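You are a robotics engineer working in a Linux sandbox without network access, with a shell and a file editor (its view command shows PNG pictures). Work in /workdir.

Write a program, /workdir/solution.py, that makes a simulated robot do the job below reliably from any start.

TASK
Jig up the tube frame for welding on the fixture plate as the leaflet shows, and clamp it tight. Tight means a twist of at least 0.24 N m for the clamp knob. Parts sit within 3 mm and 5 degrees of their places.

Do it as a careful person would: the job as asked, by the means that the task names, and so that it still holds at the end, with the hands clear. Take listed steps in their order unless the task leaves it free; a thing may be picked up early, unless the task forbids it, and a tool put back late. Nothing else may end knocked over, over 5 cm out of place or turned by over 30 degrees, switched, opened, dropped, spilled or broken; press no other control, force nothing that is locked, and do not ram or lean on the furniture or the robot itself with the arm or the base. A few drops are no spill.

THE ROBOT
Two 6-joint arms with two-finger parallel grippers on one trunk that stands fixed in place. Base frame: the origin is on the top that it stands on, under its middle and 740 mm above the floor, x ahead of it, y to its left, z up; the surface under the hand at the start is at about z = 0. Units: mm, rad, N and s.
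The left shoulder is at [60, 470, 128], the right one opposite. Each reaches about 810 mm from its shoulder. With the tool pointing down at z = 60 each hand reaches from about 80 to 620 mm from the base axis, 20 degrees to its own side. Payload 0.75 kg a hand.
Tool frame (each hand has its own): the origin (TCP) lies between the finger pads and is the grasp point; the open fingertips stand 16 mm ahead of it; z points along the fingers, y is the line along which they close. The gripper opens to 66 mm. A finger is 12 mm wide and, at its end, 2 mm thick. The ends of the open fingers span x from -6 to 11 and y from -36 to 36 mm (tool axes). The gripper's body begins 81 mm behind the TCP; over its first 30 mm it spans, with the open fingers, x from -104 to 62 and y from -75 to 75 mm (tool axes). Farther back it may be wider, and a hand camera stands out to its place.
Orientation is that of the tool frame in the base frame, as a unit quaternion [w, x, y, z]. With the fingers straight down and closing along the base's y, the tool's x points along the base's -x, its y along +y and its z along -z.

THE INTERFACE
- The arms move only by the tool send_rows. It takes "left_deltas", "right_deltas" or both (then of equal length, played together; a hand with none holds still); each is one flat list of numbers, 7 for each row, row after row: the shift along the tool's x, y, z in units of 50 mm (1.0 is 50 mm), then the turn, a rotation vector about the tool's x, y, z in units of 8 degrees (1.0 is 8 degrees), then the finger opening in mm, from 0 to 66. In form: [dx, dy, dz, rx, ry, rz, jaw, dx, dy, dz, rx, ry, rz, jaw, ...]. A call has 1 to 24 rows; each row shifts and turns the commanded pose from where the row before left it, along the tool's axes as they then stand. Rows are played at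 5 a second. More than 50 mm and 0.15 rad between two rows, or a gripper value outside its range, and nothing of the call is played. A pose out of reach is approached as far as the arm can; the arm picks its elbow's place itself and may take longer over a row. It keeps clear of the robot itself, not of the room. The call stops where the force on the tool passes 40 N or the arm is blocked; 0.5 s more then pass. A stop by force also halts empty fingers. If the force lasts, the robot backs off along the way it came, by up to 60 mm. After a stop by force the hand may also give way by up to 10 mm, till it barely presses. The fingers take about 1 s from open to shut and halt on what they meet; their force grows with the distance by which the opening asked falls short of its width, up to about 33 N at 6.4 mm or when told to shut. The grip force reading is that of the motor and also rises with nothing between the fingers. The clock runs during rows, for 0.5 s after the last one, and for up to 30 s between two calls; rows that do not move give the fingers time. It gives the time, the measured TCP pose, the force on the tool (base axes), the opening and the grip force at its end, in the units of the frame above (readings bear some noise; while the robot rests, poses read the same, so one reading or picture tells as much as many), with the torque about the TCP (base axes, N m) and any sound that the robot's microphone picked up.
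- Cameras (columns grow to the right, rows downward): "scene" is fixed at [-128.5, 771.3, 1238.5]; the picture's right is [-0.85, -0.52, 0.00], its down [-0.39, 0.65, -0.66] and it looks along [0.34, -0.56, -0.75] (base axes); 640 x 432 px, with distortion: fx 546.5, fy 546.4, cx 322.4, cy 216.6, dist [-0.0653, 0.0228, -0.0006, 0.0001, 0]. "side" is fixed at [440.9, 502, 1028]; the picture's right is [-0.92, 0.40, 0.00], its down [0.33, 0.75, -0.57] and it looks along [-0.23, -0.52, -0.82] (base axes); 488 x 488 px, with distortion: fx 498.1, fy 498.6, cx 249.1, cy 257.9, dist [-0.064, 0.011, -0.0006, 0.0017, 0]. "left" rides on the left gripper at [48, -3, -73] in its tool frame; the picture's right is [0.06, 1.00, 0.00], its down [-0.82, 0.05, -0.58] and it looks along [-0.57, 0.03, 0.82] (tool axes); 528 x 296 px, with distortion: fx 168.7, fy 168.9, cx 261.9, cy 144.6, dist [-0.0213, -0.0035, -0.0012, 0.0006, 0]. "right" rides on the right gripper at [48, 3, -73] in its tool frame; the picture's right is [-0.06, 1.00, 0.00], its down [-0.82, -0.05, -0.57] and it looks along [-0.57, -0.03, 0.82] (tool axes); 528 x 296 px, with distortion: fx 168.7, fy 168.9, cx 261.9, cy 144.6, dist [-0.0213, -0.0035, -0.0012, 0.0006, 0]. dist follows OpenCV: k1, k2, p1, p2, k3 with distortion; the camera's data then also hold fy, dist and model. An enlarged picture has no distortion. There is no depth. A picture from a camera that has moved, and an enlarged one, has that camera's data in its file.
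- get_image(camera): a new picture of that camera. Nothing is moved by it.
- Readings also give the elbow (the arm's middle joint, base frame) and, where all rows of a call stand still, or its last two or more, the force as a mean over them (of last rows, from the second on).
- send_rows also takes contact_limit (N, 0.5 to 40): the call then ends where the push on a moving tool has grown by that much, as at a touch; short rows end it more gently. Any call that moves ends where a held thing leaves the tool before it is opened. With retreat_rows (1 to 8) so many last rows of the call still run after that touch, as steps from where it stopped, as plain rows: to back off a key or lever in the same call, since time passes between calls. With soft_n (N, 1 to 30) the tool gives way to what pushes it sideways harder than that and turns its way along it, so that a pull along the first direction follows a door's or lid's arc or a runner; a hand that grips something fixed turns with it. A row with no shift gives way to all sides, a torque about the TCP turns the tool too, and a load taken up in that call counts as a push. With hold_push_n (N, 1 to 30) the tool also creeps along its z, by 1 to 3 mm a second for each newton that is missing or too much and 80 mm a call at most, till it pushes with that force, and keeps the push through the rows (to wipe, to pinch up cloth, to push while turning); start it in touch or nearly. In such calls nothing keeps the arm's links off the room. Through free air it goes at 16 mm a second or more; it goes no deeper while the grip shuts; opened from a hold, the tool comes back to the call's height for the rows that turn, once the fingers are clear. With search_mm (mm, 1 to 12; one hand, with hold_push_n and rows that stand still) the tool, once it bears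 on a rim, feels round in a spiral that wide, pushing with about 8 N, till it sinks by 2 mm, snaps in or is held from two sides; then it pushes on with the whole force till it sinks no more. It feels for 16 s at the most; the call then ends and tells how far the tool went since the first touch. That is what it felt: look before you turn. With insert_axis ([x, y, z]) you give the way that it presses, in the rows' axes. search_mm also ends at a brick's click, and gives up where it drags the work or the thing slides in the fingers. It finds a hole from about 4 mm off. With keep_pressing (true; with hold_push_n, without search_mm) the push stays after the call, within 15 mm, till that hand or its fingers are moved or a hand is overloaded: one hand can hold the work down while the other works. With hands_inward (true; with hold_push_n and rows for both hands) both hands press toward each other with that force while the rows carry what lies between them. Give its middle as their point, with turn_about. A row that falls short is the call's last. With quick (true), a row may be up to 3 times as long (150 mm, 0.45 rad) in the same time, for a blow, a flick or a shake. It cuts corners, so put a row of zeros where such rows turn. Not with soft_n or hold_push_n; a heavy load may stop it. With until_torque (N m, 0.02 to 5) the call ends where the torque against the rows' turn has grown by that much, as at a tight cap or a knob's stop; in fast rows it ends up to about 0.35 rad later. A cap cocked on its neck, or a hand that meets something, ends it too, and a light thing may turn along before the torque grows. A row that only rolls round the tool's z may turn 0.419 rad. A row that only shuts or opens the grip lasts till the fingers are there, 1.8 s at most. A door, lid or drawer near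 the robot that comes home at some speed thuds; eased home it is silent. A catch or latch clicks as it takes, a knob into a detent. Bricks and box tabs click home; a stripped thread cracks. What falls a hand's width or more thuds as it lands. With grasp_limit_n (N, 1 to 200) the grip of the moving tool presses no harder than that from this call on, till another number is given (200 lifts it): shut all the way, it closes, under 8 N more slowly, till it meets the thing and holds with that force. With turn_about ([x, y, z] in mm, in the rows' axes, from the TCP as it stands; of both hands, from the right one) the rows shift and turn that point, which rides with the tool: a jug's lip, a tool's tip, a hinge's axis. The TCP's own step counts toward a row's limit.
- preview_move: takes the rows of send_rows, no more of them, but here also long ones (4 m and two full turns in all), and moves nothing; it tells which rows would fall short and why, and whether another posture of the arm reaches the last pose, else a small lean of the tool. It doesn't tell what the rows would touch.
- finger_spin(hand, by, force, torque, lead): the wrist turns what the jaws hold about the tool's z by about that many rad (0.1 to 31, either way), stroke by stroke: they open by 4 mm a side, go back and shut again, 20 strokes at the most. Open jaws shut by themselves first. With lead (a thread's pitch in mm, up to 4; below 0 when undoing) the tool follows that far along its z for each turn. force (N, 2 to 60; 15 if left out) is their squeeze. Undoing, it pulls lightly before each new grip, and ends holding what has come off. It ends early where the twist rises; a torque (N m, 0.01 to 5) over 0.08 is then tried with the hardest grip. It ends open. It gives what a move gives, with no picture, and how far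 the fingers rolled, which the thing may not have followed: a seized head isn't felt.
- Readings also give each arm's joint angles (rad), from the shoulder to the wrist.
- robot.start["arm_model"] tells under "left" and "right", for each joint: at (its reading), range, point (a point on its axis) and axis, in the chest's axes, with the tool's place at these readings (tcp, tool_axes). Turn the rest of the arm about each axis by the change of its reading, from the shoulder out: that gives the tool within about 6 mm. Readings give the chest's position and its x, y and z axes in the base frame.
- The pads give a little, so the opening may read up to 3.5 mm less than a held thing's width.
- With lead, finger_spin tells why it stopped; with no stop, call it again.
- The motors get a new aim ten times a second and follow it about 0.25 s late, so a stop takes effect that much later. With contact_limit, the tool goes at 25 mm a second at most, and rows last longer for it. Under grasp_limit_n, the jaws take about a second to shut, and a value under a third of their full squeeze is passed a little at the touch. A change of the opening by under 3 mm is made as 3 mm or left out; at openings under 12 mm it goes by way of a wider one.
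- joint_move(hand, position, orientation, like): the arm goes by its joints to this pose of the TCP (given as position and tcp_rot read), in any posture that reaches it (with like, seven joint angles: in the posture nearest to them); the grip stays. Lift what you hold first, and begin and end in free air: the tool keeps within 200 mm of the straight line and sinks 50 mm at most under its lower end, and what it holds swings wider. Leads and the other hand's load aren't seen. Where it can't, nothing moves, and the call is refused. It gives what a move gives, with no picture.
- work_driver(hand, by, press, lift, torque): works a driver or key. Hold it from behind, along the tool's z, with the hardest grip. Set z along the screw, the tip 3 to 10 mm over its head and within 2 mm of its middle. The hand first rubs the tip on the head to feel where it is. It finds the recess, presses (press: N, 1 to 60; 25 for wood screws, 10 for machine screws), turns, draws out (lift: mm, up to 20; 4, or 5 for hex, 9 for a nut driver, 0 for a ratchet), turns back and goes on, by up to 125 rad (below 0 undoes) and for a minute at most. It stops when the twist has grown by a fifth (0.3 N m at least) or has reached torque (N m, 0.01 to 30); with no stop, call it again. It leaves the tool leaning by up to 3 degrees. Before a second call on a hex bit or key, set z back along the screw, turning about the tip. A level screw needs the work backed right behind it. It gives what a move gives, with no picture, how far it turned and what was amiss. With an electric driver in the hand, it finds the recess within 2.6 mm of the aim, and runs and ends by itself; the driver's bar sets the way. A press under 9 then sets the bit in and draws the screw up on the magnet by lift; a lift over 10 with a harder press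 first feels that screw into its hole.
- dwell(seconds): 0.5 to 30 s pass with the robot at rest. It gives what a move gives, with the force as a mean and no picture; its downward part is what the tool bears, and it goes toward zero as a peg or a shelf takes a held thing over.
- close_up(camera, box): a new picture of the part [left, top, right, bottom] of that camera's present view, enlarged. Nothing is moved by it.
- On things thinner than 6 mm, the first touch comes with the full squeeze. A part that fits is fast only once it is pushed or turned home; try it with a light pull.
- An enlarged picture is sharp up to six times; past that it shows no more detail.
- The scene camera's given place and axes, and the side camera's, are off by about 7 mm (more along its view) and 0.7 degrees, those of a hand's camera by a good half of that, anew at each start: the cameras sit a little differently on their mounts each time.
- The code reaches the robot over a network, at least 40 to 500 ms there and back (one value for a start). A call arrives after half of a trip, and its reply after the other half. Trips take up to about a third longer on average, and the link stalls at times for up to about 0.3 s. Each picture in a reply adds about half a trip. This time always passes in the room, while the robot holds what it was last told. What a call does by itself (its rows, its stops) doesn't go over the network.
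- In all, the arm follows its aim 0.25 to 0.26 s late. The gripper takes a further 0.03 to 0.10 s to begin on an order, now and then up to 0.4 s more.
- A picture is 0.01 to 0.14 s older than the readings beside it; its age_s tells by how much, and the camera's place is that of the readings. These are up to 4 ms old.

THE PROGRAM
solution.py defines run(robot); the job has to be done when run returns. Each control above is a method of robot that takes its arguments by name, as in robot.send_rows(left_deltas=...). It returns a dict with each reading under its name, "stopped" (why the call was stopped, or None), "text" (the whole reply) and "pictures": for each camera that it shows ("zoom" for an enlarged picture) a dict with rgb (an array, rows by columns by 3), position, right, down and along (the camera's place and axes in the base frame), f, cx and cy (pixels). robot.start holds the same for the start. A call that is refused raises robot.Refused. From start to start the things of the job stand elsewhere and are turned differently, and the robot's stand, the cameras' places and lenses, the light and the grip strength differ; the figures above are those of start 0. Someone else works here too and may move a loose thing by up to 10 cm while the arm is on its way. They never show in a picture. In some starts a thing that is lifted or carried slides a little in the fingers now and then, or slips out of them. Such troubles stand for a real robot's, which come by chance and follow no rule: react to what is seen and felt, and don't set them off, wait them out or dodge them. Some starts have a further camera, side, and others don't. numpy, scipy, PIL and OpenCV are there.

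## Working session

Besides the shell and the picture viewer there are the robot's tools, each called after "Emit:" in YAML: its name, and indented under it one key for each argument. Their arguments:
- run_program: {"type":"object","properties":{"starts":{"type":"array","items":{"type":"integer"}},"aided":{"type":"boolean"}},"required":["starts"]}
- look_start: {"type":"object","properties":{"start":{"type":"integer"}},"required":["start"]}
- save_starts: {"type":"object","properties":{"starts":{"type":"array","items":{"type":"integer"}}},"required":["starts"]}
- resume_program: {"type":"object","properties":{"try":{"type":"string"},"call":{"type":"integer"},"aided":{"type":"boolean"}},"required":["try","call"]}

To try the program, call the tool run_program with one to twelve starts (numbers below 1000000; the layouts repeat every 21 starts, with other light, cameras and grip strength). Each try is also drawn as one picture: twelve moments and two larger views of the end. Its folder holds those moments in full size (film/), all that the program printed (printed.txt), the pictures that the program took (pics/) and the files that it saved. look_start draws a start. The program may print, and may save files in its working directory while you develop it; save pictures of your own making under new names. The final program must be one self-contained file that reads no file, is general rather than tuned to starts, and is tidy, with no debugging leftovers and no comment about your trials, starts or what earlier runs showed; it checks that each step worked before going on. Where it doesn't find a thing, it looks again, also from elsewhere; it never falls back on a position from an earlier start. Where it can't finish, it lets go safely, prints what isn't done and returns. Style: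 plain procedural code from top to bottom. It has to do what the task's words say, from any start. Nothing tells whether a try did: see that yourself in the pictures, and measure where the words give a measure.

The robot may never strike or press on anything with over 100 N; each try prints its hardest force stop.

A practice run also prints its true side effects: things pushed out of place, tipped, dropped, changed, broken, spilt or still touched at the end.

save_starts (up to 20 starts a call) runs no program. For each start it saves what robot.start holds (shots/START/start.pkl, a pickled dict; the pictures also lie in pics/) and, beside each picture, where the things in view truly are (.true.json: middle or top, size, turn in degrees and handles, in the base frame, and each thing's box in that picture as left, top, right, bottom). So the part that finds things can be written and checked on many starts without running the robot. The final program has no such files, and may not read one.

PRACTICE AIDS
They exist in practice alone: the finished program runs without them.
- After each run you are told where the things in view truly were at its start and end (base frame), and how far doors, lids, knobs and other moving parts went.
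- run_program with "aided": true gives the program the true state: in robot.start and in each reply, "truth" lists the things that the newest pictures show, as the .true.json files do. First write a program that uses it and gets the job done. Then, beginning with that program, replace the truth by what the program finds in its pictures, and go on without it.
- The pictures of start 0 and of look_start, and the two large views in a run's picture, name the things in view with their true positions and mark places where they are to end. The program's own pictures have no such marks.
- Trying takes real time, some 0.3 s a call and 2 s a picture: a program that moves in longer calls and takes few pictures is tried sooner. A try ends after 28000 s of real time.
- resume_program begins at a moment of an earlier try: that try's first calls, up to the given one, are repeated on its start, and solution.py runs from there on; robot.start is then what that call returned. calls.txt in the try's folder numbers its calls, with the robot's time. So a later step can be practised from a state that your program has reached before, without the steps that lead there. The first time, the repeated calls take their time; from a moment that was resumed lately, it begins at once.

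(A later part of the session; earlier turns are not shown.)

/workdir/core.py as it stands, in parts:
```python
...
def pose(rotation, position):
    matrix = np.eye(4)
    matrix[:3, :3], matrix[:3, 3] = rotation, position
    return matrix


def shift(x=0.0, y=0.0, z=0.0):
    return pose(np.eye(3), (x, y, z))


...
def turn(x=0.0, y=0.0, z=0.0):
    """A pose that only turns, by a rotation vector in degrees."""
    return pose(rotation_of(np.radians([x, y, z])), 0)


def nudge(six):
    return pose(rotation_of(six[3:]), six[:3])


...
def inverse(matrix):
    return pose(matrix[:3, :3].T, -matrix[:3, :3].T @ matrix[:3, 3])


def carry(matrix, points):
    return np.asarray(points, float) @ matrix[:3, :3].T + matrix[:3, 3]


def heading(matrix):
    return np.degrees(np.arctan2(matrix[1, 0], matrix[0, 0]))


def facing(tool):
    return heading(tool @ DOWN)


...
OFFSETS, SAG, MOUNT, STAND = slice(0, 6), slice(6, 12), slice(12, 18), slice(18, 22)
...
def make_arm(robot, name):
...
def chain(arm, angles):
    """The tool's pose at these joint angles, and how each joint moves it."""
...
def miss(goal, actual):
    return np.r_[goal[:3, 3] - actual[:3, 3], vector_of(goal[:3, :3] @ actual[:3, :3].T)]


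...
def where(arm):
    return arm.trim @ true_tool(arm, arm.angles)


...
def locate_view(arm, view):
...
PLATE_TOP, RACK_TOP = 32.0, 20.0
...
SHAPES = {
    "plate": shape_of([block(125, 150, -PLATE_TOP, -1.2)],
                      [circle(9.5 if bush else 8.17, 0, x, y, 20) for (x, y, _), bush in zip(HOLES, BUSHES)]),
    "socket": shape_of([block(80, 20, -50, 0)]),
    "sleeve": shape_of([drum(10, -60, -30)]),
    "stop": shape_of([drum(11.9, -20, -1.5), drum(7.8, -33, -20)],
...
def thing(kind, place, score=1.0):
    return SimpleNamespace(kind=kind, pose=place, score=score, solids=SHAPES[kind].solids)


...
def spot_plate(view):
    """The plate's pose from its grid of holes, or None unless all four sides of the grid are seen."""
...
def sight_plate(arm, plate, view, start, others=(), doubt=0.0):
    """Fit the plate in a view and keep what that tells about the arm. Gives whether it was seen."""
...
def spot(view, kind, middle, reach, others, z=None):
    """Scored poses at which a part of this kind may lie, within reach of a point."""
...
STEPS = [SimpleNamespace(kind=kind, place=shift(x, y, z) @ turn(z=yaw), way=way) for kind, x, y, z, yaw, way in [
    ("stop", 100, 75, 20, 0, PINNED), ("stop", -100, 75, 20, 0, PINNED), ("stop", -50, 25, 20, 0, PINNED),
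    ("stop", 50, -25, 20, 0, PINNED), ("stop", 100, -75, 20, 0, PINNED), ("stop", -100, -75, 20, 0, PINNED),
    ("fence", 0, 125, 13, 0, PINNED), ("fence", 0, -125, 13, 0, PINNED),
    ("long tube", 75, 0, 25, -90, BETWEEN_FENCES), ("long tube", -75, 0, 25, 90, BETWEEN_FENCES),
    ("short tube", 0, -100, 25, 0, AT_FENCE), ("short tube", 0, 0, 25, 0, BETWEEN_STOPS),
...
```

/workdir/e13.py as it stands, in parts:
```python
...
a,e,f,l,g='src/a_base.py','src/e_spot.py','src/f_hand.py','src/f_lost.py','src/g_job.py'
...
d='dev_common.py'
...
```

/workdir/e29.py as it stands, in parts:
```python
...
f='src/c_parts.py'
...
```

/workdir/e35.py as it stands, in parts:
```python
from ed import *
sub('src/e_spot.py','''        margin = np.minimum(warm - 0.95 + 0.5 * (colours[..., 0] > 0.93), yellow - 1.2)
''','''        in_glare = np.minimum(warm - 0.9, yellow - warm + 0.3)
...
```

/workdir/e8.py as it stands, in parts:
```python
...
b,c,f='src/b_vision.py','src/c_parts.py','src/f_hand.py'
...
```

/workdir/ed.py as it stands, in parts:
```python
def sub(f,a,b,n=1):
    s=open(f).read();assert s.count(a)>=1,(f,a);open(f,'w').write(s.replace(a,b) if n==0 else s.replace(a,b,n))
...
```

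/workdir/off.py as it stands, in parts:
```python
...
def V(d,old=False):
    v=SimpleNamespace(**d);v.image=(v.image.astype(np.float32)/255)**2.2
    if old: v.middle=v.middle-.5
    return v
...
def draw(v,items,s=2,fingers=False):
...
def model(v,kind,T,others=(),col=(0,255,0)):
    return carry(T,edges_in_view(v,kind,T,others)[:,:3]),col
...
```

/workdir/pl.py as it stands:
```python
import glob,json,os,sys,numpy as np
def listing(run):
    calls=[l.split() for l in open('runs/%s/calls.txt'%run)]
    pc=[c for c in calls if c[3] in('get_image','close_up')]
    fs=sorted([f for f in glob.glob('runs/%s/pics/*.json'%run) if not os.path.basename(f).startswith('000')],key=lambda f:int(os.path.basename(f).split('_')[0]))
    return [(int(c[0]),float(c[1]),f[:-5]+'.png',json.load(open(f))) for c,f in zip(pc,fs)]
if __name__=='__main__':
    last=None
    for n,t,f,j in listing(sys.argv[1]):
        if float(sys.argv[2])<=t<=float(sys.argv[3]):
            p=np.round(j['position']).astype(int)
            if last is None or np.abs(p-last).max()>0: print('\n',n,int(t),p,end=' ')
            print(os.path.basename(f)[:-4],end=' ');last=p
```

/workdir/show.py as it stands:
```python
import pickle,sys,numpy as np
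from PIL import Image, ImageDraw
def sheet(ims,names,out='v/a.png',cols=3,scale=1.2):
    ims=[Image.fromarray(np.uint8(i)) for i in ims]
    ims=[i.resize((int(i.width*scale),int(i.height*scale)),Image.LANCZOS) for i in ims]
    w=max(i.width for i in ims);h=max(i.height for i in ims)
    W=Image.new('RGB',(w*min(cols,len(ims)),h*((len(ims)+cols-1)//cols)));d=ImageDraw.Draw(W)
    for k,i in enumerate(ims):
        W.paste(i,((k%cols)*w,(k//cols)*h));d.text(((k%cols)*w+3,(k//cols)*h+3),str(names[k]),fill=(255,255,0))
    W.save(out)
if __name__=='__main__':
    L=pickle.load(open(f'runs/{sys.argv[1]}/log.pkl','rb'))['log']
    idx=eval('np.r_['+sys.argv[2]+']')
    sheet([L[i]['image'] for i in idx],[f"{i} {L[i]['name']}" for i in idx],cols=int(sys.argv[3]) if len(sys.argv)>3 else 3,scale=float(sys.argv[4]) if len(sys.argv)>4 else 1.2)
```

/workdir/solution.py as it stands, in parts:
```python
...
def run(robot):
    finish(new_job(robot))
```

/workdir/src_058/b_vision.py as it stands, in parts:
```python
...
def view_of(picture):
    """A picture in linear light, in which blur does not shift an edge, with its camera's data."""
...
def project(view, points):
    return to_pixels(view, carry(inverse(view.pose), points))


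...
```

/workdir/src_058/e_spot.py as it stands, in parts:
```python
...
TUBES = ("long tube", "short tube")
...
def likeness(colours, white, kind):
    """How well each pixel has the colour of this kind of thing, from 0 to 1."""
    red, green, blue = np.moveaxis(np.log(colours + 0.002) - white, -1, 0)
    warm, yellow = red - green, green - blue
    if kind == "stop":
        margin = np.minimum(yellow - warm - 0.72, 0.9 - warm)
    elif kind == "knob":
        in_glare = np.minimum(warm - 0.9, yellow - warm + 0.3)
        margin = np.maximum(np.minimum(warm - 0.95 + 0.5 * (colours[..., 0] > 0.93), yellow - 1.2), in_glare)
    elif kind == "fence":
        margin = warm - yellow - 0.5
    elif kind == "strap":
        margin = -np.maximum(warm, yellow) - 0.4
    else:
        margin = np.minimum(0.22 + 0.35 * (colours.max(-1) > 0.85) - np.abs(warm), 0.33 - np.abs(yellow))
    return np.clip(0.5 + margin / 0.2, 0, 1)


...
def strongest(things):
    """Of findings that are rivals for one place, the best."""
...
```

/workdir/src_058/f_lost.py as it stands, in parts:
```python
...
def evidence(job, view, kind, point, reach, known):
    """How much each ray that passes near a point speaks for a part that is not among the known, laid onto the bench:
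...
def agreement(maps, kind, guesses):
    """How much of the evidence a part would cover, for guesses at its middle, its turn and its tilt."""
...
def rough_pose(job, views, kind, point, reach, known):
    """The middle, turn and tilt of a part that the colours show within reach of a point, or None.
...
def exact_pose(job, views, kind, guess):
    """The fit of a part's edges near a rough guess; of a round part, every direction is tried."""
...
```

View /workdir/v/a.png

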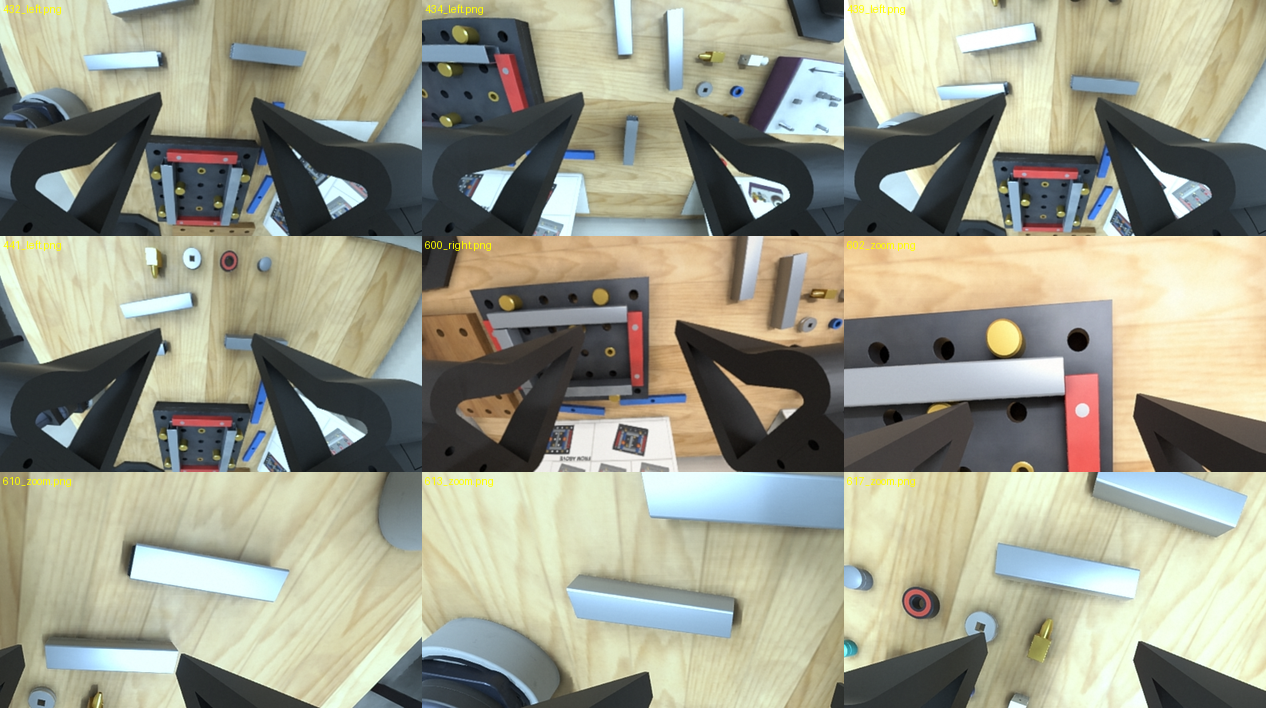

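```bash
cd /workdir && cat src/*.py > core.py && sed -n 75,235p src/b_vision.py | grep -n "def from_above" -A22; cat > an73.py <<'EOF'
from core import *
import core,json,sys
from PIL import Image
np.set_printoptions(suppress=True,precision=2,linewidth=200)
core.DEBUG=lambda *a:None
def load(run,name):
    j=json.load(open('runs/%s/pics/%s.json'%(run,name)));j['rgb']=np.array(Image.open('runs/%s/pics/%s.png'%(run,name)).convert('RGB'))
    return view_of(j)
if __name__=='__main__':
    from pl import listing
    L=listing('058_start60')
    left=[f for n,t,f,j in L if t<110];print([f.split('/')[-1][:-4] for f in left])
    v=load('058_start60','432_left')
    im=v.image
    def at(x,y,r=2): 
        c=np.median(im[y-r:y+r+1,x-r:x+r+1].reshape(-1,3),0);l=np.log(c+.002);return np.round(c**(1/2.2)*255),l[0]-l[1],l[1]-l[2]
    for n,p in dict(plate=(240,222),plate2=(268,240),tubeA=(120,78),tubeA2=(150,77),tubeA3=(185,76),tubeB=(330,70),wood1=(150,55),wood2=(150,100),wood3=(250,60),wood4=(90,70)).items(): print(n,at(*p))
EOF
python3 an73.py
```

```text
154:def from_above(view, corner, size, z, grain, others=()):
155-    """The view laid onto a level plane (rows along x, columns along y), and where it shows that plane."""
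156-    grid = np.stack(np.meshgrid(*[corner[k] + grain * np.arange(int(size[k] / grain)) for k in (0, 1)], [z],
157-                                indexing="ij"), -1)[:, :, 0]
158-    coarse = grid[::2, ::2]
159-    seen = visible(view, coarse.reshape(-1, 3), others, 2).reshape(coarse.shape[:2])
160-    seen = seen.repeat(2, 0).repeat(2, 1)[:grid.shape[0], :grid.shape[1]]
161-    return sample(view.image, project(view, grid)), seen
['007_right', '010_zoom', '012_zoom', '015_zoom', '017_zoom', '021_zoom', '024_zoom', '026_zoom', '029_right', '031_right', '034_right', '036_right', '040_right', '046_left', '048_zoom', '051_zoom', '054_zoom', '056_zoom', '059_zoom', '062_left', '064_left']
plate (array([58., 73., 89.], dtype=float32), np.float32(-0.48621702), np.float32(-0.42519283))
plate2 (array([51., 64., 76.], dtype=float32), np.float32(-0.47382522), np.float32(-0.36534023))
tubeA (array([186., 232., 255.], dtype=float32), np.float32(-0.4846429), np.float32(-0.20749629))
tubeA2 (array([217., 255., 255.], dtype=float32), np.float32(-0.35415533), np.float32(0.0))
tubeA3 (array([225., 255., 255.], dtype=float32), np.float32(-0.27472636), np.float32(0.0))
tubeB (array([116., 144., 165.], dtype=float32), np.float32(-0.471447), np.float32(-0.29768223))
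wood1 (array([193., 195., 171.], dtype=float32), np.float32(-0.022598147), np.float32(0.28773528))
wood2 (array([184., 183., 156.], dtype=float32), np.float32(0.011939883), np.float32(0.34944892))
wood3 (array([200., 205., 177.], dtype=float32), np.float32(-0.054143906), np.float32(0.3218643))
wood4 (array([206., 207., 175.], dtype=float32), np.float32(-0.010619998), np.float32(0.36804324))
```

```bash
cd /workdir && python3 pl.py 058_start60 3250 3500; sed -n 1,60p off.py
```

```text
 1451 3251 [ 164 -180  229] 1525_zoom 
 1454 3260 [315 196 247] 1528_zoom 
 1456 3262 [196 267 250] 1530_zoom 
 1458 3265 [196 124 249] 1532_zoom 
 1461 3274 [ 293 -152  270] 1535_right 
 1463 3279 [ 250 -172  242] 1537_zoom 
 1465 3281 [201 -82 244] 1539_zoom 
 1467 3284 [ 198 -261  244] 1541_zoom 
 1469 3289 [233 -97 228] 1543_zoom 
 1471 3291 [175  -6 228] 1545_zoom 
 1473 3294 [ 171 -190  227] 1547_zoom 
 1475 3299 [ 364 -130  226] 1549_zoom 
 1477 3302 [247 -25 228] 1551_zoom 
 1479 3304 [ 209 -155  225] 1553_zoom 
 1481 3312 [282 -60 273] 1555_right 
 1485 3325 [208 261 236] 1560_zoom 
 1487 3328 [297 122 230] 1562_zoom 
 1489 3330 [309 209 231] 1564_zoom 
 1492 3342 [298  76 273] 1567_left 
 1496 3355 [ 417 -170  275] 1571_right 
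 1498 3358 [ 430 -296  227] 1573_zoom 
 1500 3360 [ 445 -432  228] 1575_zoom 
 1502 3363 [ 532 -444  226] 1577_zoom 
 1505 3372 [ 296 -299  268] 1580_right 
 1507 3375 [ 273 -210  224] 1582_zoom 
 1509 3378 [ 269 -373  229] 1584_zoom 
 1511 3381 [ 163 -227  225] 1586_zoom 
 1513 3386 [ 234 -196  229] 1588_zoom 
 1515 3388 [ 177 -104  229] 1590_zoom 
 1517 3390 [ 151 -193  227] 1592_zoom 
 1519 3401 [ 285 -196  228] 1594_zoom 
 1521 3404 [ 294 -342  227] 1596_zoom 
 1523 3407 [ 178 -212  226] 1598_zoom 
 1525 3412 [ 233 -192  228] 1600_zoom 
 1527 3414 [ 172 -101  228] 1602_zoom 
 1529 3416 [ 151 -190  227] 1604_zoom 
 1531 3426 [ 244 -306  227] 1606_zoom 
 1533 3429 [ 204 -210  233] 1608_zoom 
 1535 3432 [ 188 -388  233] 1610_zoom 
 1537 3437 [ 230 -208  228] 1612_zoom 
 1539 3439 [ 162 -123  226] 1614_zoom 
 1541 3441 [ 152 -212  228] 1616_zoom 
 1546 3462 [ 182 -169  174] 1621_right 1622_zoom import pickle,sys,time
from core import *
from show import sheet
np.set_printoptions(suppress=True,linewidth=200,precision=2)
def V(d,old=False):
    v=SimpleNamespace(**d);v.image=(v.image.astype(np.float32)/255)**2.2
    if old: v.middle=v.middle-.5
    return v
def rgb(v): return np.uint8(np.round(np.clip(v.image,0,1)**(1/2.2)*255))
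def d6(T): return six_of(T)*[1,1,1,57.3,57.3,57.3]
def draw(v,items,s=2,fingers=False):
    im=cv2.resize(rgb(v),None,fx=s,fy=s,interpolation=cv2.INTER_CUBIC)
    if fingers:
        H,W=v.image.shape[:2];g=np.stack(np.meshgrid(np.arange(0,W,3),np.arange(0,H,3)),-1).reshape(-1,2)
        K=np.array([[v.focal[0],0,v.middle[0]],[0,v.focal[1],v.middle[1]],[0,0,1]])
        n=cv2.undistortPoints(g[:,None].astype(float),K,v.lens)[:,0]
        ok=visible(v,carry(v.pose,np.c_[n,np.ones(len(n))]*300),[])
        for u in g[~ok]: im[u[1]*s,u[0]*s]=(255,0,255)
    for pts,col in items:
        for u in (project(v,pts)+.5)*s-.5 if len(pts) else []:
            if np.isfinite(u).all() and abs(u).max()<1e4: cv2.circle(im,(int(u[0]*16),int(u[1]*16)),14,col,-1,cv2.LINE_AA,4)
    return im
def model(v,kind,T,others=(),col=(0,255,0)):
    return carry(T,edges_in_view(v,kind,T,others)[:,:3]),col
def calib007(run,verbose=False):
    D=pickle.load(open(f'runs/{run}/log.pkl','rb'));arm=make_arm(SimpleNamespace(start=D['extra']),'right')
    L=[V(d,True) for d in D['log'] if d['name']!='scene']
    v=locate_view(arm,L[0]);P=spot_plate(v);plate=thing('plate',shift(*P[:2,3],PLATE_TOP)@turn(z=heading(P)))
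    sight_plate(arm,plate,v,P,doubt=3)
    for v in L[1:20]:
        t=time.time();locate_view(arm,v);ok=sight_plate(arm,plate,v,plate.pose,doubt=12)
        if verbose: print(v.name,ok,d6(inverse(plate.pose)@v.pose@arm.sightings[-1][2]),round(time.time()-t,2))
    x,y,z,yaw=arm.calibration[STAND];plate.pose=inverse(nudge([x,y,0,0,0,yaw]))@plate.pose;arm.calibration[STAND]=[0,0,z,0]
    for v in L: locate_view(arm,v)
    return D,arm,plate,L
KIND={'round stop':'stop','fence bar':'fence','clamp strap':'strap','clamp knob':'knob','long tube':'long tube','short tube':'short tube'}
def truth_things(T):
    T=T['things'] if isinstance(T,dict) else T
    return [thing(KIND[t['name']],shift(*t['centre'][:2],t['foot_top_z'][1])@turn(z=t['yaw']+(90 if t['name']=='fence bar' else 0))) for t in T if t['name'] in KIND]
def load(run): return pickle.load(open(f'v/{run}.pkl','rb'))
def load010(s):
    D=pickle.load(open(f'runs/010_start{s}/log.pkl','rb'));arms={n:make_arm(SimpleNamespace(start=D['extra']),n) for n in ('right','left')}
    for n in arms: arms[n].calibration=D['more'][n].copy()
    x,y,z,yaw=arms['right'].calibration[STAND];G=inverse(nudge([x,y,0,0,0,yaw]));plate=thing('plate',G@D['more']['plate'])
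    for a in arms.values(): a.trim=G
    L=[V(d) for d in D['log']]
    for v in L: locate_view(arms[v.arm],v)
    for n,a in arms.items():
        c=[]
        for v in L:
            if v.arm==n and v.name[:3]=='cal':
                p=carry(plate.pose,[(x,y,0) for x in range(-75,76,50) for y in range(-100,101,50)]);p=p[visible(v,p,[])]
                if len(p): c+=list(np.log(sample(cv2.blur(v.image,(7,7)),project(v,p)[None])[0]))
        c=np.array(c);a.white=np.median(c-c[:,1:2],axis=0)
    for v in L: v.white=arms[v.arm].white
    return D,arms,plate,L,truth_things(D['extra']['truth'])
def loadrun(run,state=None):
    import glob
    D=pickle.load(open(f'runs/{run}/log.pkl','rb'));L=[V(d) for d in D['log']]
    f=sorted(glob.glob(f'runs/{run}/state_*.pkl'))
```

Emit:
save_starts:
  starts: [60,57,54,58,63]

```text
shots/60: start.pkl, pics/000_scene.true.json, pics/000_right.true.json, pics/000_left.true.json, pics/000_side.true.json
shots/57: start.pkl, pics/000_scene.true.json, pics/000_right.true.json, pics/000_left.true.json, pics/000_side.true.json
shots/54: start.pkl, pics/000_scene.true.json, pics/000_right.true.json, pics/000_left.true.json, pics/000_side.true.json
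shots/58: start.pkl, pics/000_scene.true.json, pics/000_right.true.json, pics/000_left.true.json, pics/000_side.true.json
shots/63: start.pkl, pics/000_scene.true.json, pics/000_right.true.json, pics/000_left.true.json, pics/000_side.true.json
```

```bash
cd /workdir; sed -n 76,235p src/b_vision.py
```

```text
def solid_of(corners):
    """A convex solid, as the planes that bound it."""
    return np.unique(ConvexHull(corners).equations.round(6), axis=0)


def skin_of(corners):
    """Points spread over the outside of a convex solid, each with the normal there times its share of the area."""
    hull = ConvexHull(corners)
    triangles = corners[hull.simplices]
    areas = np.linalg.norm(np.cross(*(triangles[:, 1:] - triangles[:, :1]).swapaxes(0, 1)), axis=1) / 2
    count = 300
    chosen = np.searchsorted(np.cumsum(areas), (np.arange(count) + 0.5) * hull.area / count)
    mix = np.random.default_rng(0).dirichlet((1, 1, 1), count)
    return np.c_[(mix[..., None] * triangles[chosen]).sum(1), hull.equations[chosen, :3] * hull.area / count]


def block(half_x, half_y, low, high):
    return np.array(list(itertools.product((-half_x, half_x), (-half_y, half_y), (low, high))), float)


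def circle(radius, z, x=0.0, y=0.0, count=32):
    """Points along an edge: each row holds a point and the edge's direction there."""
    angle = (np.arange(count) + 0.5) * 2 * np.pi / count
    cos, sin = np.cos(angle), np.sin(angle)
    return np.c_[x + radius * cos, y + radius * sin, np.full(count, z), -sin, cos, np.zeros(count)]


def drum(radius, low, high, x=0.0):
    return np.r_[circle(radius, low, x, count=16), circle(radius, high, x, count=16)][:, :3]


def segment(start, end, spacing=2.5):
    start, end = np.array(start, float), np.array(end, float)
    length = np.linalg.norm(end - start)
    share = np.linspace(1.5, length - 1.5, max(2, int(length / spacing)))[:, None] / length
    return np.c_[start + share * (end - start), np.tile((end - start) / length, (len(share), 1))]


def rectangle(half_x, half_y, z):
    return np.concatenate([segment((-half_x, side * half_y, z), (half_x, side * half_y, z), 3.0) for side in (-1, 1)]
                          + [segment((side * half_x, -half_y, z), (side * half_x, half_y, z), 1.5) for side in (-1, 1)])


def flanks(eye, radius, low, high, x=0.0):
    """The two lines along which an upright cylinder is outlined, seen from the eye."""
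    distance = np.hypot(eye[0] - x, eye[1])
    if distance < 1.2 * radius:
        return np.zeros((0, 6))
    angles = np.arctan2(eye[1], eye[0] - x) + np.arccos(radius / distance) * np.array([-1, 1])
    feet = np.c_[x + radius * np.cos(angles), radius * np.sin(angles)]
    return np.concatenate([segment((*foot, low), (*foot, high), 1.5) for foot in feet])


def blocked(eye, points, solid, margin):
    """Which of the points the solid, grown by the margin, hides from the eye."""
    room = margin - solid[:, 3] - solid[:, :3] @ eye
    rate = (points - eye) @ solid[:, :3].T
    reach = room / np.where(np.abs(rate) < 1e-9, 1e-9, rate)
    enter = np.where(rate < -1e-9, reach, 0).max(1)
    return enter < np.where(rate >= -1e-9, reach, 1).min(1).clip(max=1)


def visible(view, points, others, margin=1.0):
    """Which points (base frame) are in the picture, with neither a finger nor one of the others in front."""
    local = carry(inverse(view.pose), points)
    seen = in_frame(view, to_pixels(view, local), 3) & (local[:, 2] > 20)
    screens = [(view.pose @ place, solid, 1.5) for place, solid in view.fingers]
    screens += [(other.pose, solid, margin) for other in others for solid in other.solids]
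    for place, solid, grown in screens:
        back = inverse(place)
        seen[seen] = ~blocked(carry(back, view.pose[:3, 3]), carry(back, points[seen]), solid, grown)
    return seen


def edges_in_view(view, kind, place, others):
    """The edge points of a thing, in its own frame, that this view can see."""
    shape = SHAPES[kind]
    eye = carry(inverse(place), view.pose[:3, 3])
    edges = np.concatenate([shape.edges] + [flanks(eye, *cylinder) for cylinder in shape.cylinders])
    for solid in shape.solids:
        edges = edges[~blocked(eye, edges[:, :3], solid, -0.15)]
    return edges[visible(view, carry(place, edges[:, :3]), others)]


# ---------------------------------------------------------------- fitting shapes to pictures

def contrast_across(view, local, ahead, reach):
    """Pixels of edge points, their normals, steps along these and the picture's slope and level there."""
    pixels = to_pixels(view, local)
    along = to_pixels(view, ahead) - pixels
    normals = along[:, ::-1] * [1, -1] / (np.linalg.norm(along, axis=1)[:, None] + 1e-9)
    steps = np.arange(-reach - 2.5, reach + 2.6, 0.5)
    profile = sample(view.image, pixels[:, None] + steps[None, :, None] * normals[:, None])
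    slope = np.linalg.norm(ndimage.gaussian_filter1d(profile, 1.7, axis=1, order=1), axis=2) * 2
    level = np.linalg.norm(ndimage.gaussian_filter1d(profile, 3.0, axis=1), axis=2) + 0.015
    return pixels, normals, steps, slope, level


def nearest_edges(view, local, ahead, reach):
    """For each point the best edge across it within reach (pixels): place, normal and clearness."""
    pixels, normals, steps, slope, level = contrast_across(view, local, ahead, reach)
    inner = slope[:, 1:-1]
    peak = (inner >= slope[:, :-2]) & (inner > slope[:, 2:]) & (np.abs(steps[1:-1]) <= reach)
    clear = np.where(peak, np.clip((inner / level[:, 1:-1] - 0.025) / 0.12, 0, 1), 0)
    best = (clear * np.exp(-(steps[1:-1] / reach) ** 2)).argmax(1)
    rows = np.arange(len(best))
    before, at, after = slope[rows, best], slope[rows, best + 1], slope[rows, best + 2]
    offset = steps[best + 1] + 0.25 * np.clip((before - after) / np.minimum(before - 2 * at + after, -1e-9), -1, 1)
    return pixels + normals * offset[:, None], normals, clear[rows, best]


def fit_pose(views, kind, start, spread, others=(), reaches=(2.5, 1.5, 1.0, 0.6, 0.4), expected=None, about=np.eye(4)):
    """Fit a thing's edges to the views. The spread (mm and degrees, about a frame that is given in the thing's own)
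    says how far it may lie from the expected pose; the reaches (mm) say how far its edges are sought, round by round."""
    expected = start if expected is None else expected
    seen_from = np.array([six_of(inverse(about) @ nudge(step) @ about) for step in np.eye(6) * 1e-4]).T / 1e-4
    stiffness = seen_from.T / np.r_[spread[:3], np.radians(spread[3:])] ** 2 @ seen_from
    place, result = start, SimpleNamespace(pose=start, share=0.0, count=0, information=np.zeros((6, 6)), marks=[])
    for reach in reaches:
        marks = []
        for view in views:
            edges = edges_in_view(view, kind, place, others)
            if len(edges):
                local = inverse(view.pose) @ place
                points = carry(local, edges[:, :3])
                scale = view.focal[0] / np.median(points[:, 2])
                span = max(1.5, round(2 * reach * scale) / 2)
                marks.append((view, edges[:, :3], span,
                              *nearest_edges(view, points, carry(local, edges[:, :3] + 0.1 * edges[:, 3:]), span)))
        if not marks:
            return result
        spans = np.concatenate([np.full(len(mark[1]), mark[2]) for mark in marks])
        clear = np.concatenate([mark[5] for mark in marks])
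        for _ in range(3):
            errors = edge_errors(marks, place)
            slopes = np.array([(errors - edge_errors(marks, place @ nudge(step))) / step.sum()
                               for step in np.diag([0.01] * 3 + [1e-4] * 3)]).T
            weights = clear / (1 + (3 * errors / spans) ** 2) ** 2 / (0.6 * spans) ** 2
            information = (slopes.T * weights) @ slopes
            pull = (slopes.T * weights) @ errors - stiffness @ six_of(inverse(expected) @ place)
            place = place @ nudge(np.linalg.solve(information + stiffness, pull))
        good = (clear > 0.15) & (np.abs(errors) < 0.6 * spans)
        result = SimpleNamespace(pose=place, share=good.mean(), count=good.sum(), information=information, marks=marks)
    return result


def edge_errors(marks, place):
    return np.concatenate([((found - project(view, carry(place, points))) * normals).sum(1)
                           for view, points, _, found, normals, _ in marks])


def from_above(view, corner, size, z, grain, others=()):
    """The view laid onto a level plane (rows along x, columns along y), and where it shows that plane."""
    grid = np.stack(np.meshgrid(*[corner[k] + grain * np.arange(int(size[k] / grain)) for k in (0, 1)], [z],
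                                indexing="ij"), -1)[:, :, 0]
    coarse = grid[::2, ::2]
    seen = visible(view, coarse.reshape(-1, 3), others, 2).reshape(coarse.shape[:2])
    seen = seen.repeat(2, 0).repeat(2, 1)[:grid.shape[0], :grid.shape[1]]
    return sample(view.image, project(view, grid)), seen
```

```bash
cd /workdir && cat > an74.py <<'EOF'
from off import *
import core,json,os
from PIL import Image
from pl import listing
core.DEBUG=lambda *a:None
def raw(f,j):
    j=dict(j);j['rgb']=np.array(Image.open(f).convert('RGB'));return view_of(j)
class Replay:
    def __init__(s,run):
        s.start=pickle.load(open('shots/%s/start.pkl'%run.split('start')[1],'rb'));s.L=listing(run)
        s.by={int(os.path.basename(f).split('_')[0]):(n,t,f,j) for n,t,f,j in s.L}
        s.arms={n:make_arm(s,n) for n in('right','left')}
        cache='v/%s_cal.pkl'%run
        if os.path.exists(cache):
            s.plate,c=pickle.load(open(cache,'rb'))
            for n in c: s.arms[n].calibration,s.arms[n].greys=c[n]
            return
        ks=sorted(s.by);name='right';seen=0;s.plate=None
        for k in ks:
            f=s.by[k][2];arm=s.arms[name]
            if 'left' in f and name=='right': name='left';arm=s.arms[name];seen=0
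            if 'zoom' not in f and seen>1:
                if name=='right' and seen<99:
                    x,y,z,yaw=arm.calibration[STAND];s.plate.pose=inverse(nudge([x,y,0,0,0,yaw]))@s.plate.pose;arm.calibration[STAND]=0,0,z,0;seen=99
                if name=='left': break
                continue
            v=s.view(k,name)
            if 'zoom' in f: seen+=sight_plate(arm,s.plate,v,s.plate.pose,doubt=12)
            else:
                P=spot_plate(v)
                if P is None: continue
                s.plate=s.plate or thing('plate',shift(*P[:2,3],PLATE_TOP)@turn(z=heading(P)));seen+=sight_plate(arm,s.plate,v,P,doubt=3)
        pickle.dump((s.plate,{n:(a.calibration,a.greys) for n,a in s.arms.items()}),open(cache,'wb'))
    def view(s,k,name=None,gap=66):
        n,t,f,j=s.by[k];v=raw(f,j)
        name=name or ('left' if 'left' in f else 'right');arm=s.arms[name]
        mount=arm.mount
        if 'zoom' in f:   # a zoom keeps the camera's axes
            pass
        tool=v.pose@inverse(mount);side=1 if name=='right' else -1
        wrist=carry(tool,[0,0,-200]);b=np.arctan2(*(wrist-arm.points[1])[1::-1]);q=np.array([side*b,0,1.7,0,1.4,side*(b-np.radians(facing(tool)))])
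        for _ in range(40):
            T,J=chain(arm,q);st=np.linalg.lstsq(J,miss(tool,T),rcond=None)[0];q=q+st/max(1,np.abs(st).max()/.3)
        v.angles,v.gap=q,gap;v.read=inverse(chain(arm,q)[0])@v.pose;v.name=str(k)
        return locate_view(arm,v)
    def job(s,count):
        job=SimpleNamespace(left=s.arms['left'],right=s.arms['right'],plate=s.plate,fixed=[s.plate],loose=[],placed=[thing(t.kind,s.plate.pose@t.place) for t in STEPS[:count]],astray=None,failed=[])
        job.right.wall=shift(400,-595);return job
if __name__=='__main__':
    R=Replay('058_start60');print(R.plate.pose[:3,3],[(n,np.median(a.greys,0),a.calibration[STAND]) for n,a in R.arms.items()])
    job=R.job(10)
    for k,p in((62,(300,70)),(64,(300,180)),(432,(300,125)),(434,(220,120)),(439,(300,180)),(441,(300,230))):
        v=R.view(k);print(k,[(t.pose[:2,3].round(),round(t.score,2)) for t in spot(v,'short tube',np.array(p),330,job.placed+[job.plate]) if t.score>.4])
EOF
python3 an74.py
```

```text
[ 303.97 -202.1    32.  ] [('right', array([-0.06,  0.  ,  0.14]), array([0.  , 0.  , 1.06, 0.  ])), ('left', array([-0.45,  0.  ,  0.34]), array([ 1.89, -4.43,  0.56, -0.01]))]
62 [(array([404., 130.]), np.float32(0.76)), (array([300.,  -2.]), np.float32(0.52)), (array([364.,  50.]), np.float32(0.5)), (array([616.,   2.]), np.float32(0.42))]
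64 [(array([400., 136.]), np.float32(0.8)), (array([160., 112.]), np.float32(0.51)), (array([300.,   4.]), np.float32(0.5))]
432 [(array([400., 133.]), np.float32(0.94))]
434 [(array([396., 132.]), np.float32(0.82))]
439 [(array([400., 136.]), np.float32(0.8))]
441 []
```

```bash
cd /workdir && cat > e42.py <<'EOF'
from ed import *
f='src/e_spot.py'
sub(f,'''    """How well each pixel has the colour of this kind of thing, from 0 to 1."""
    red, green, blue = np.moveaxis(np.log(colours + 0.002) - white, -1, 0)
''','''    """How well each pixel has the colour of this kind of thing, from 0 to 1.
    Where bright steel has burnt out a channel, that channel is taken to be as strong as the strongest."""
    levels = np.log(colours + 0.002) - white
    if kind in TUBES:
        levels = np.where(colours > 0.9, levels.max(-1, keepdims=True), levels)
    red, green, blue = np.moveaxis(levels, -1, 0)
''')
EOF
python3 e42.py; cat src/*.py > core.py; python3 an74.py; cat src_058/*.py > core_old.py; ls -d runs/*/log.pkl | wc -l; nproc
cat > an75.py <<'EOF'
from off import *
import core,core_old,glob
from multiprocessing import Pool
core.DEBUG=core_old.DEBUG=lambda *a:None
def one(run):
    try: D=pickle.load(open(f'runs/{run}/log.pkl','rb'));job,n=pickle.load(open(f'runs/{run}/state_00.pkl','rb'))
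    except Exception as e: return run+' -'
    job.plate.solids=SHAPES['plate'].solids
    L=[V(d) for d in D['log'] if d.get('n',1e9)<=n and d['image'].shape[:2]==(296,528) and d['lens'].any()]
    L=[v for v in L if v.pose[2,3]>200 and len(v.white) and v.white.any()][-8:]
    out=[]
    for m in (core_old,core):
        found=[]
        for v in L:
            for kind in TUBES:
                found=m.strongest(found+[p for p in m.spot(v,kind,v.pose[:2,3],330,[job.plate]) if p.score>.45 and 60<p.pose[0,3]<620 and -590<p.pose[1,3]<330])
        out.append(' '.join('%s%.0f'%(p.kind[0],p.score*100)+('(%d,%d)'%tuple(p.pose[:2,3]) if p.pose[0,3]>505 or p.pose[1,3]<-40 or p.pose[1,3]>230 else '') for p in sorted(found,key=lambda p:(p.kind,p.pose[1,3]))))
    return '%s w%s | %s'%(run[:3]+':'+run.split('start')[1],np.round(L[-1].white[[0,2]],1),out[0]+(' => '+out[1] if out[0]!=out[1] else ''))
runs=[f.split('/')[1] for p in ('036','037','050','054','057') for f in sorted(glob.glob('runs/%s_*/log.pkl'%p))]
with Pool(4) as P:
    for r in P.imap(one,runs): print(r,flush=True)
EOF
time OMP_NUM_THREADS=1 python3 an75.py
```

```text
[ 303.97 -202.1    32.  ] [('right', array([-0.06,  0.  ,  0.14]), array([0.  , 0.  , 1.06, 0.  ])), ('left', array([-0.45,  0.  ,  0.34]), array([ 1.89, -4.43,  0.56, -0.01]))]
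62 [(array([160., 106.]), np.float32(0.9)), (array([404., 130.]), np.float32(0.76)), (array([300.,  -2.]), np.float32(0.52)), (array([268.,  46.]), np.float32(0.51))]
64 [(array([216., 200.]), np.float32(0.96)), (array([400., 136.]), np.float32(0.8)), (array([160., 112.]), np.float32(0.79)), (array([300.,   4.]), np.float32(0.5))]
432 [(array([400., 133.]), np.float32(0.94)), (array([160., 109.]), np.float32(0.94))]
434 [(array([396., 132.]), np.float32(0.82)), (array([216., 196.]), np.float32(0.7))]
439 [(array([216., 200.]), np.float32(0.96)), (array([400., 136.]), np.float32(0.8)), (array([160., 112.]), np.float32(0.79))]
441 [(array([216., 198.]), np.float32(0.93))]
132
2
036:10 w[-0.  0.] | l94 l96 s62(88,-391) s50(541,-359) s55(511,-38) s60 s90 s93 => l93 l96 s62(88,-391) s46(541,-359) s54(511,-38) s60 s90 s93
036:11 w[-0.   0.1] | l91 l97 s57(113,-412) s80 s93 s96
036:12 w[-0.   0.1] | l94 l94 s60(93,-394) s96 s71 s92
036:13 w[-0.1  0.1] | l94 l96 s61(131,-424) s93 s89 s95
036:7 w[-0.2  0.1] | l93 l92 s60(88,-395) s94 s76 s94
036:9 w[-0.6  0.3] | l95 l87 s55(75,-396) s53(516,-34) s68 s90 s54 => l95 l94 s55(75,-396) s53(516,-34) s92 s90 s95
037:16 w[-0.1  0.1] | l96 l96 s59(145,-425) s46(541,-196) s73 s47 s96
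037:17 w[-0.1  0.1] | l89 l90 s59(136,-425) s86 s84 s95
037:18 w[ 0. -0.] | l95 l95 s60(76,-393) s93 s76 s96
037:19 w[-0.1  0.2] | l93 l92 s60(81,-402) s48(541,-331) s50(525,-9) s96 s83 s95
037:21 w[0. 0.] | l93 l91 s61(92,-394) s47(538,-353) s53(526,-37) s82 s94 s94
037:22 w[0. 0.] | l95 l94 s62(136,-424) s53(518,-46) s80 s92 s95
037:23 w[-0. -0.] | l82 l62 s60(135,-430) s52(523,-34) s97 s80 s97
037:25 w[-0.  0.] | l95 l96 s60(133,-421) s93 s94 s96
050:14 w[-0.1  0.1] | l96 l94 s59(87,-397) s79 s97 => l96 l94 s59(87,-397) s78 s96
050:15 w[-0.2  0.2] | l94 l94 s54(74,-391) s77 s89 s95
050:20 w[-0.2  0.1] | l94 l95 s59(118,-406) s75 s74 s96 => l94 l95 s59(118,-406) s74 s74 s96
050:24 w[-0.  0.] | l94 l95 s59(87,-392) s51(509,-38) s87 s85 s97
050:26 w[-0.1  0.1] | l96 l96 s61(142,-432) s92(512,68) s95 s95
050:27 w[ 0.2 -0.1] | l94 l89 s58(89,-393) s45(511,-49) s52 s76 s91
050:28 w[-0.1 -0. ] | l91 l85 s58(91,-394) s85 s67 s97 => l90 l85 s58(91,-394) s85 s67 s97
050:29 w[-0.1  0.2] | l97 l95 s58(85,-397) s52(533,-1) s96 s82 s96
050:30 w[-0.1  0.2] | l96 l96 s51(80,-395) s53(516,-33) s80 s82 s97 => l95 l96 s51(80,-395) s53(516,-33) s80 s82 s97
050:31 w[ 0.1 -0.1] | l95 l96 s63(91,-391) s47(547,-360) s51(514,-39) s62 s91 s92
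050:32 w[-0.1 -0.1] | l92 l96 s61(132,-425) s93 s96 s97
050:8 w[0.  0.1] | l95 l97 s58(84,-395) s46(531,0) s87 s61 s95
054:36 w[-0.1  0.1] | l94 l94 s60(76,-391) s76 s85 s96
054:40 w[-0.2  0.2] | l93 l94 s59(110,-412) s49(526,-7) s85 s57 s95
054:45 w[0. 0.] | l92 l95 s59(90,-390) s54(512,-34) s96 s92 s96
054:47 w[-0. -0.] | l94 l94 s58(123,-411) s46(545,-403) s85(514,70) s73 s96
054:48 w[-0.1  0.1] | l97 l93 s60(86,-392) s66 s77 s95
054:50 w[-0.1  0.2] | l70 l97 s57(119,-408) s90 s71 s97 => l97 l96 s57(119,-408) s87 s71 s97
054:52 w[-0.1  0.1] | l89 l96 s57(84,-388) s53(515,-38) s56 s82 s96 => l89 l95 s57(84,-388) s53(515,-38) s56 s82 s96
057:33 w[ 0. -0.] | l91 l95 s46(551,-411) s60(96,-393) s97 s89 s92
057:34 w[-0.  0.] | l97 l95 s50(77,-396) s81 s84 s95
057:35 w[-0.2  0.1] | l90 l96 s60(88,-394) s46(543,-378) s76 s49 s95
057:37 w[-0.1  0.1] | l95 l93 s60(145,-425) s84 s60 s96
057:38 w[-0.1 -0. ] | l93 l93 s60(87,-395) s88 s94
057:39 w[ 0.2 -0.2] | l94 l92 s59(88,-394) s87 s67 s97
057:41 w[ 0.1 -0. ] | l96 l94 s60(92,-396) s51(521,-244) s95 s87 s95
057:42 w[-0.1  0.2] | l91 l95 s62(90,-393) s54(525,-37) s85 s88 s95
057:43 w[-0.2  0.1] | l94 l91 s60(84,-392) s49(545,-382) s72 s80 s91 => l93 l91 s60(84,-392) s49(545,-382) s72 s80 s91
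057:44 w[-0.1  0.1] | l79 l61 s59(85,-398) s54(525,-30) s84 s65 s96 => l79 l60 s59(85,-398) s54(525,-30) s84 s65 s96
057:46 w[-0.1  0.1] | l93 l79 s45(554,-434) s60(80,-394) s92 s95
057:49 w[-0.1  0. ] | l96 l86 s60(86,-394) s47(541,-387) s76 s65 s94
real	2m53.364s
user	5m23.761s
sys	0m14.696s
```

```bash
cd /workdir && cat > an76.py <<'EOF'
from an74 import *
R=Replay('058_start60');job=R.job(11);kind='short tube';known=job.placed
ims=[];
for k0,p,ks in ((600,(230,-100),(602,604,606)),(761,(190,-112),(763,765,768)),(1580,(300,-300),(1612,1614,1616))):
    v=R.view(k0);g=rough_pose(job,[v],kind,np.r_[p,30],300,known);print(k0,g)
    views=[R.view(k,'right') for k in ks]
    ax=np.mean([w.pose[:3,3]+w.pose[:3,2]*(w.pose[2,3]-30)/-w.pose[2,2] for w in views],0)
    pt={600:(190,-95,40),761:(190,-95,40),1580:(190,-200,40)}[k0]
    g=rough_pose(job,views,kind,np.array(pt,float),81,known);print(' close',g)
    if g is None: continue
    maps=[evidence(job,w,kind,np.array(pt,float),81,known) for w in views];print(' agreement',[agreement([m],kind,g[None]) for m in maps])
    fit=exact_pose(job,views,kind,g);print(' fit',fit.share,fit.count,fit.pose[:3,3],heading(fit.pose),fit.pose[2,:3])
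    ims+=[draw(w,[model(w,kind,fit.pose)]) for w in views]
sheet(ims,['']*len(ims),cols=3,scale=.4)
EOF
python3 an76.py
```

```text
600 [192.3  -89.48  12.02  88.41 -10.82]
 close None
761 [192.75 -96.92  35.08  86.16   5.01]
 close [189.17 -93.34   4.    89.16   5.41]
 agreement [array([0.55]), array([-0.25]), array([0.58])]
 fit 0.5941558441558441 183 [ 191.22 -113.71   31.7 ] 89.75282664550848 [ 0.01 -0.    1.  ]
1580 [ 306.57 -189.36   30.9    -1.21   -0.51]
 close [ 270.37 -198.68   43.61   -7.03  -43.34]
 agreement [array([0.79]), array([-0.13]), array([0.5])]
 fit 0.7218543046357616 109 [ 280.23 -201.29   60.27] -0.23520245182211136 [ 0.02 -0.    1.  ]
```

View /workdir/v/a.png

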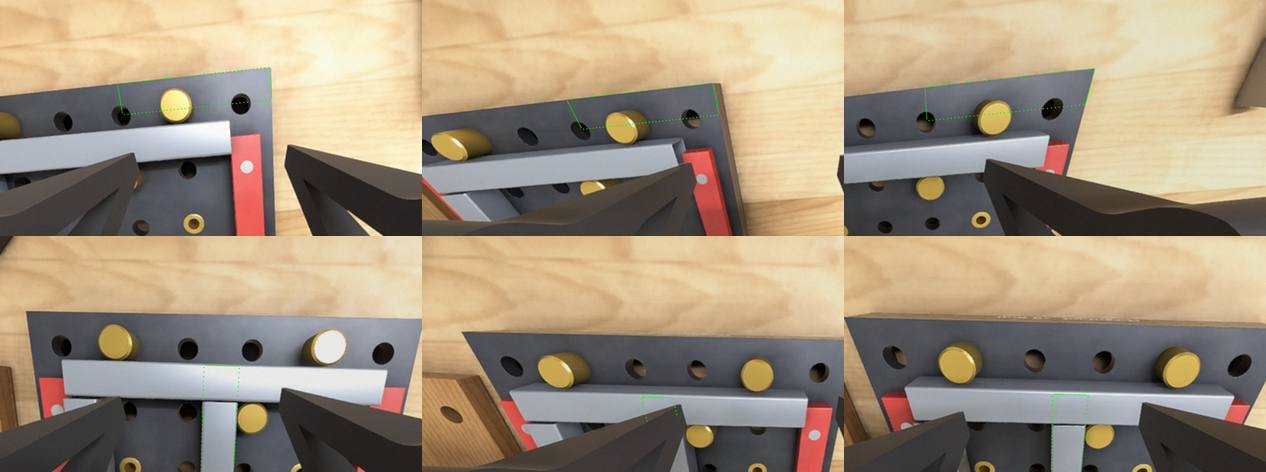

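```bash
cd /workdir && python3 - <<'EOF'
from PIL import Image
a=Image.open('shots/60/pics/000_scene.png').convert('RGB');b=Image.open('shots/60/pics/000_side.png').convert('RGB')
S=Image.new('RGB',(640+488,488));S.paste(a,(0,0));S.paste(b,(640,0));S.save('v/a.png')
EOF
cat shots/60/pics/000_side.json; echo; cat shots/60/pics/000_scene.json
```

```text
{"position": [578.0, 456.1, 770.7], "right": [-0.8218, 0.5698, 0.0], "down": [0.4141, 0.5973, -0.6869], "along": [-0.3914, -0.5645, -0.7268], "f": 404.9, "cx": 249.1, "cy": 257.9, "fy": 405.3, "dist": [-0.064, 0.011, -0.0006, 0.0017, 0], "model": "radial", "age_s": 0.12}
{"position": [-252.4, 438.2, 1184.0], "right": [-0.7287, -0.6848, 0.0], "down": [-0.5566, 0.5923, -0.5826], "along": [0.3989, -0.4245, -0.8128], "f": 540.1, "cx": 322.4, "cy": 216.6, "fy": 540.0, "dist": [-0.0653, 0.0228, -0.0006, 0.0001, 0], "model": "radial", "age_s": 0.071}
```

View /workdir/v/a.png

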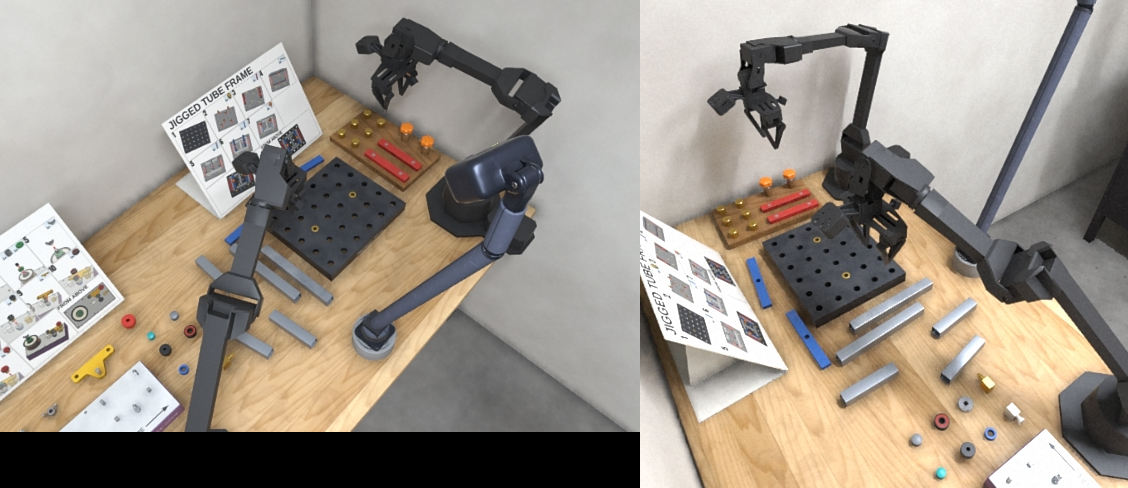

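```bash
cd /workdir && cat > an77.py <<'EOF'
from off import *
S=pickle.load(open('shots/60/start.pkl','rb'));sc,si=[view_of(S['pictures'][n]) for n in('scene','side')]
def on(v,px,f,x0): 
    r=least_squares(lambda p:np.r_[project(v,[p])[0]-px,f(p)],x0);return r.x
for px in((220,219),(322,134),(176,184)): print('foot',on(sc,px,lambda p:p[2],[500,0,0]))
print('side',on(si,(149,370),lambda p:p[2],[500,0,0]),on(si,(58,421),lambda p:p[2],[500,0,0]))
a=on(sc,(220,219),lambda p:p[2],[500,0,0]);b=on(sc,(322,134),lambda p:p[2],[500,0,0])
print('top',on(sc,(163,124),lambda p:p[1]-a[1],[600,0,200]),on(sc,(283,42),lambda p:p[1]-b[1],[600,-400,200]))
EOF
python3 an77.py
```

```text
foot [522.11  14.75  -0.  ]
foot [ 538.22 -403.57    0.  ]
foot [706.32  21.26   0.  ]
side [518.7    4.76  -0.  ] [713.82   4.68  -0.  ]
top [678.18  14.75 250.43] [ 686.35 -403.57  258.03]
```

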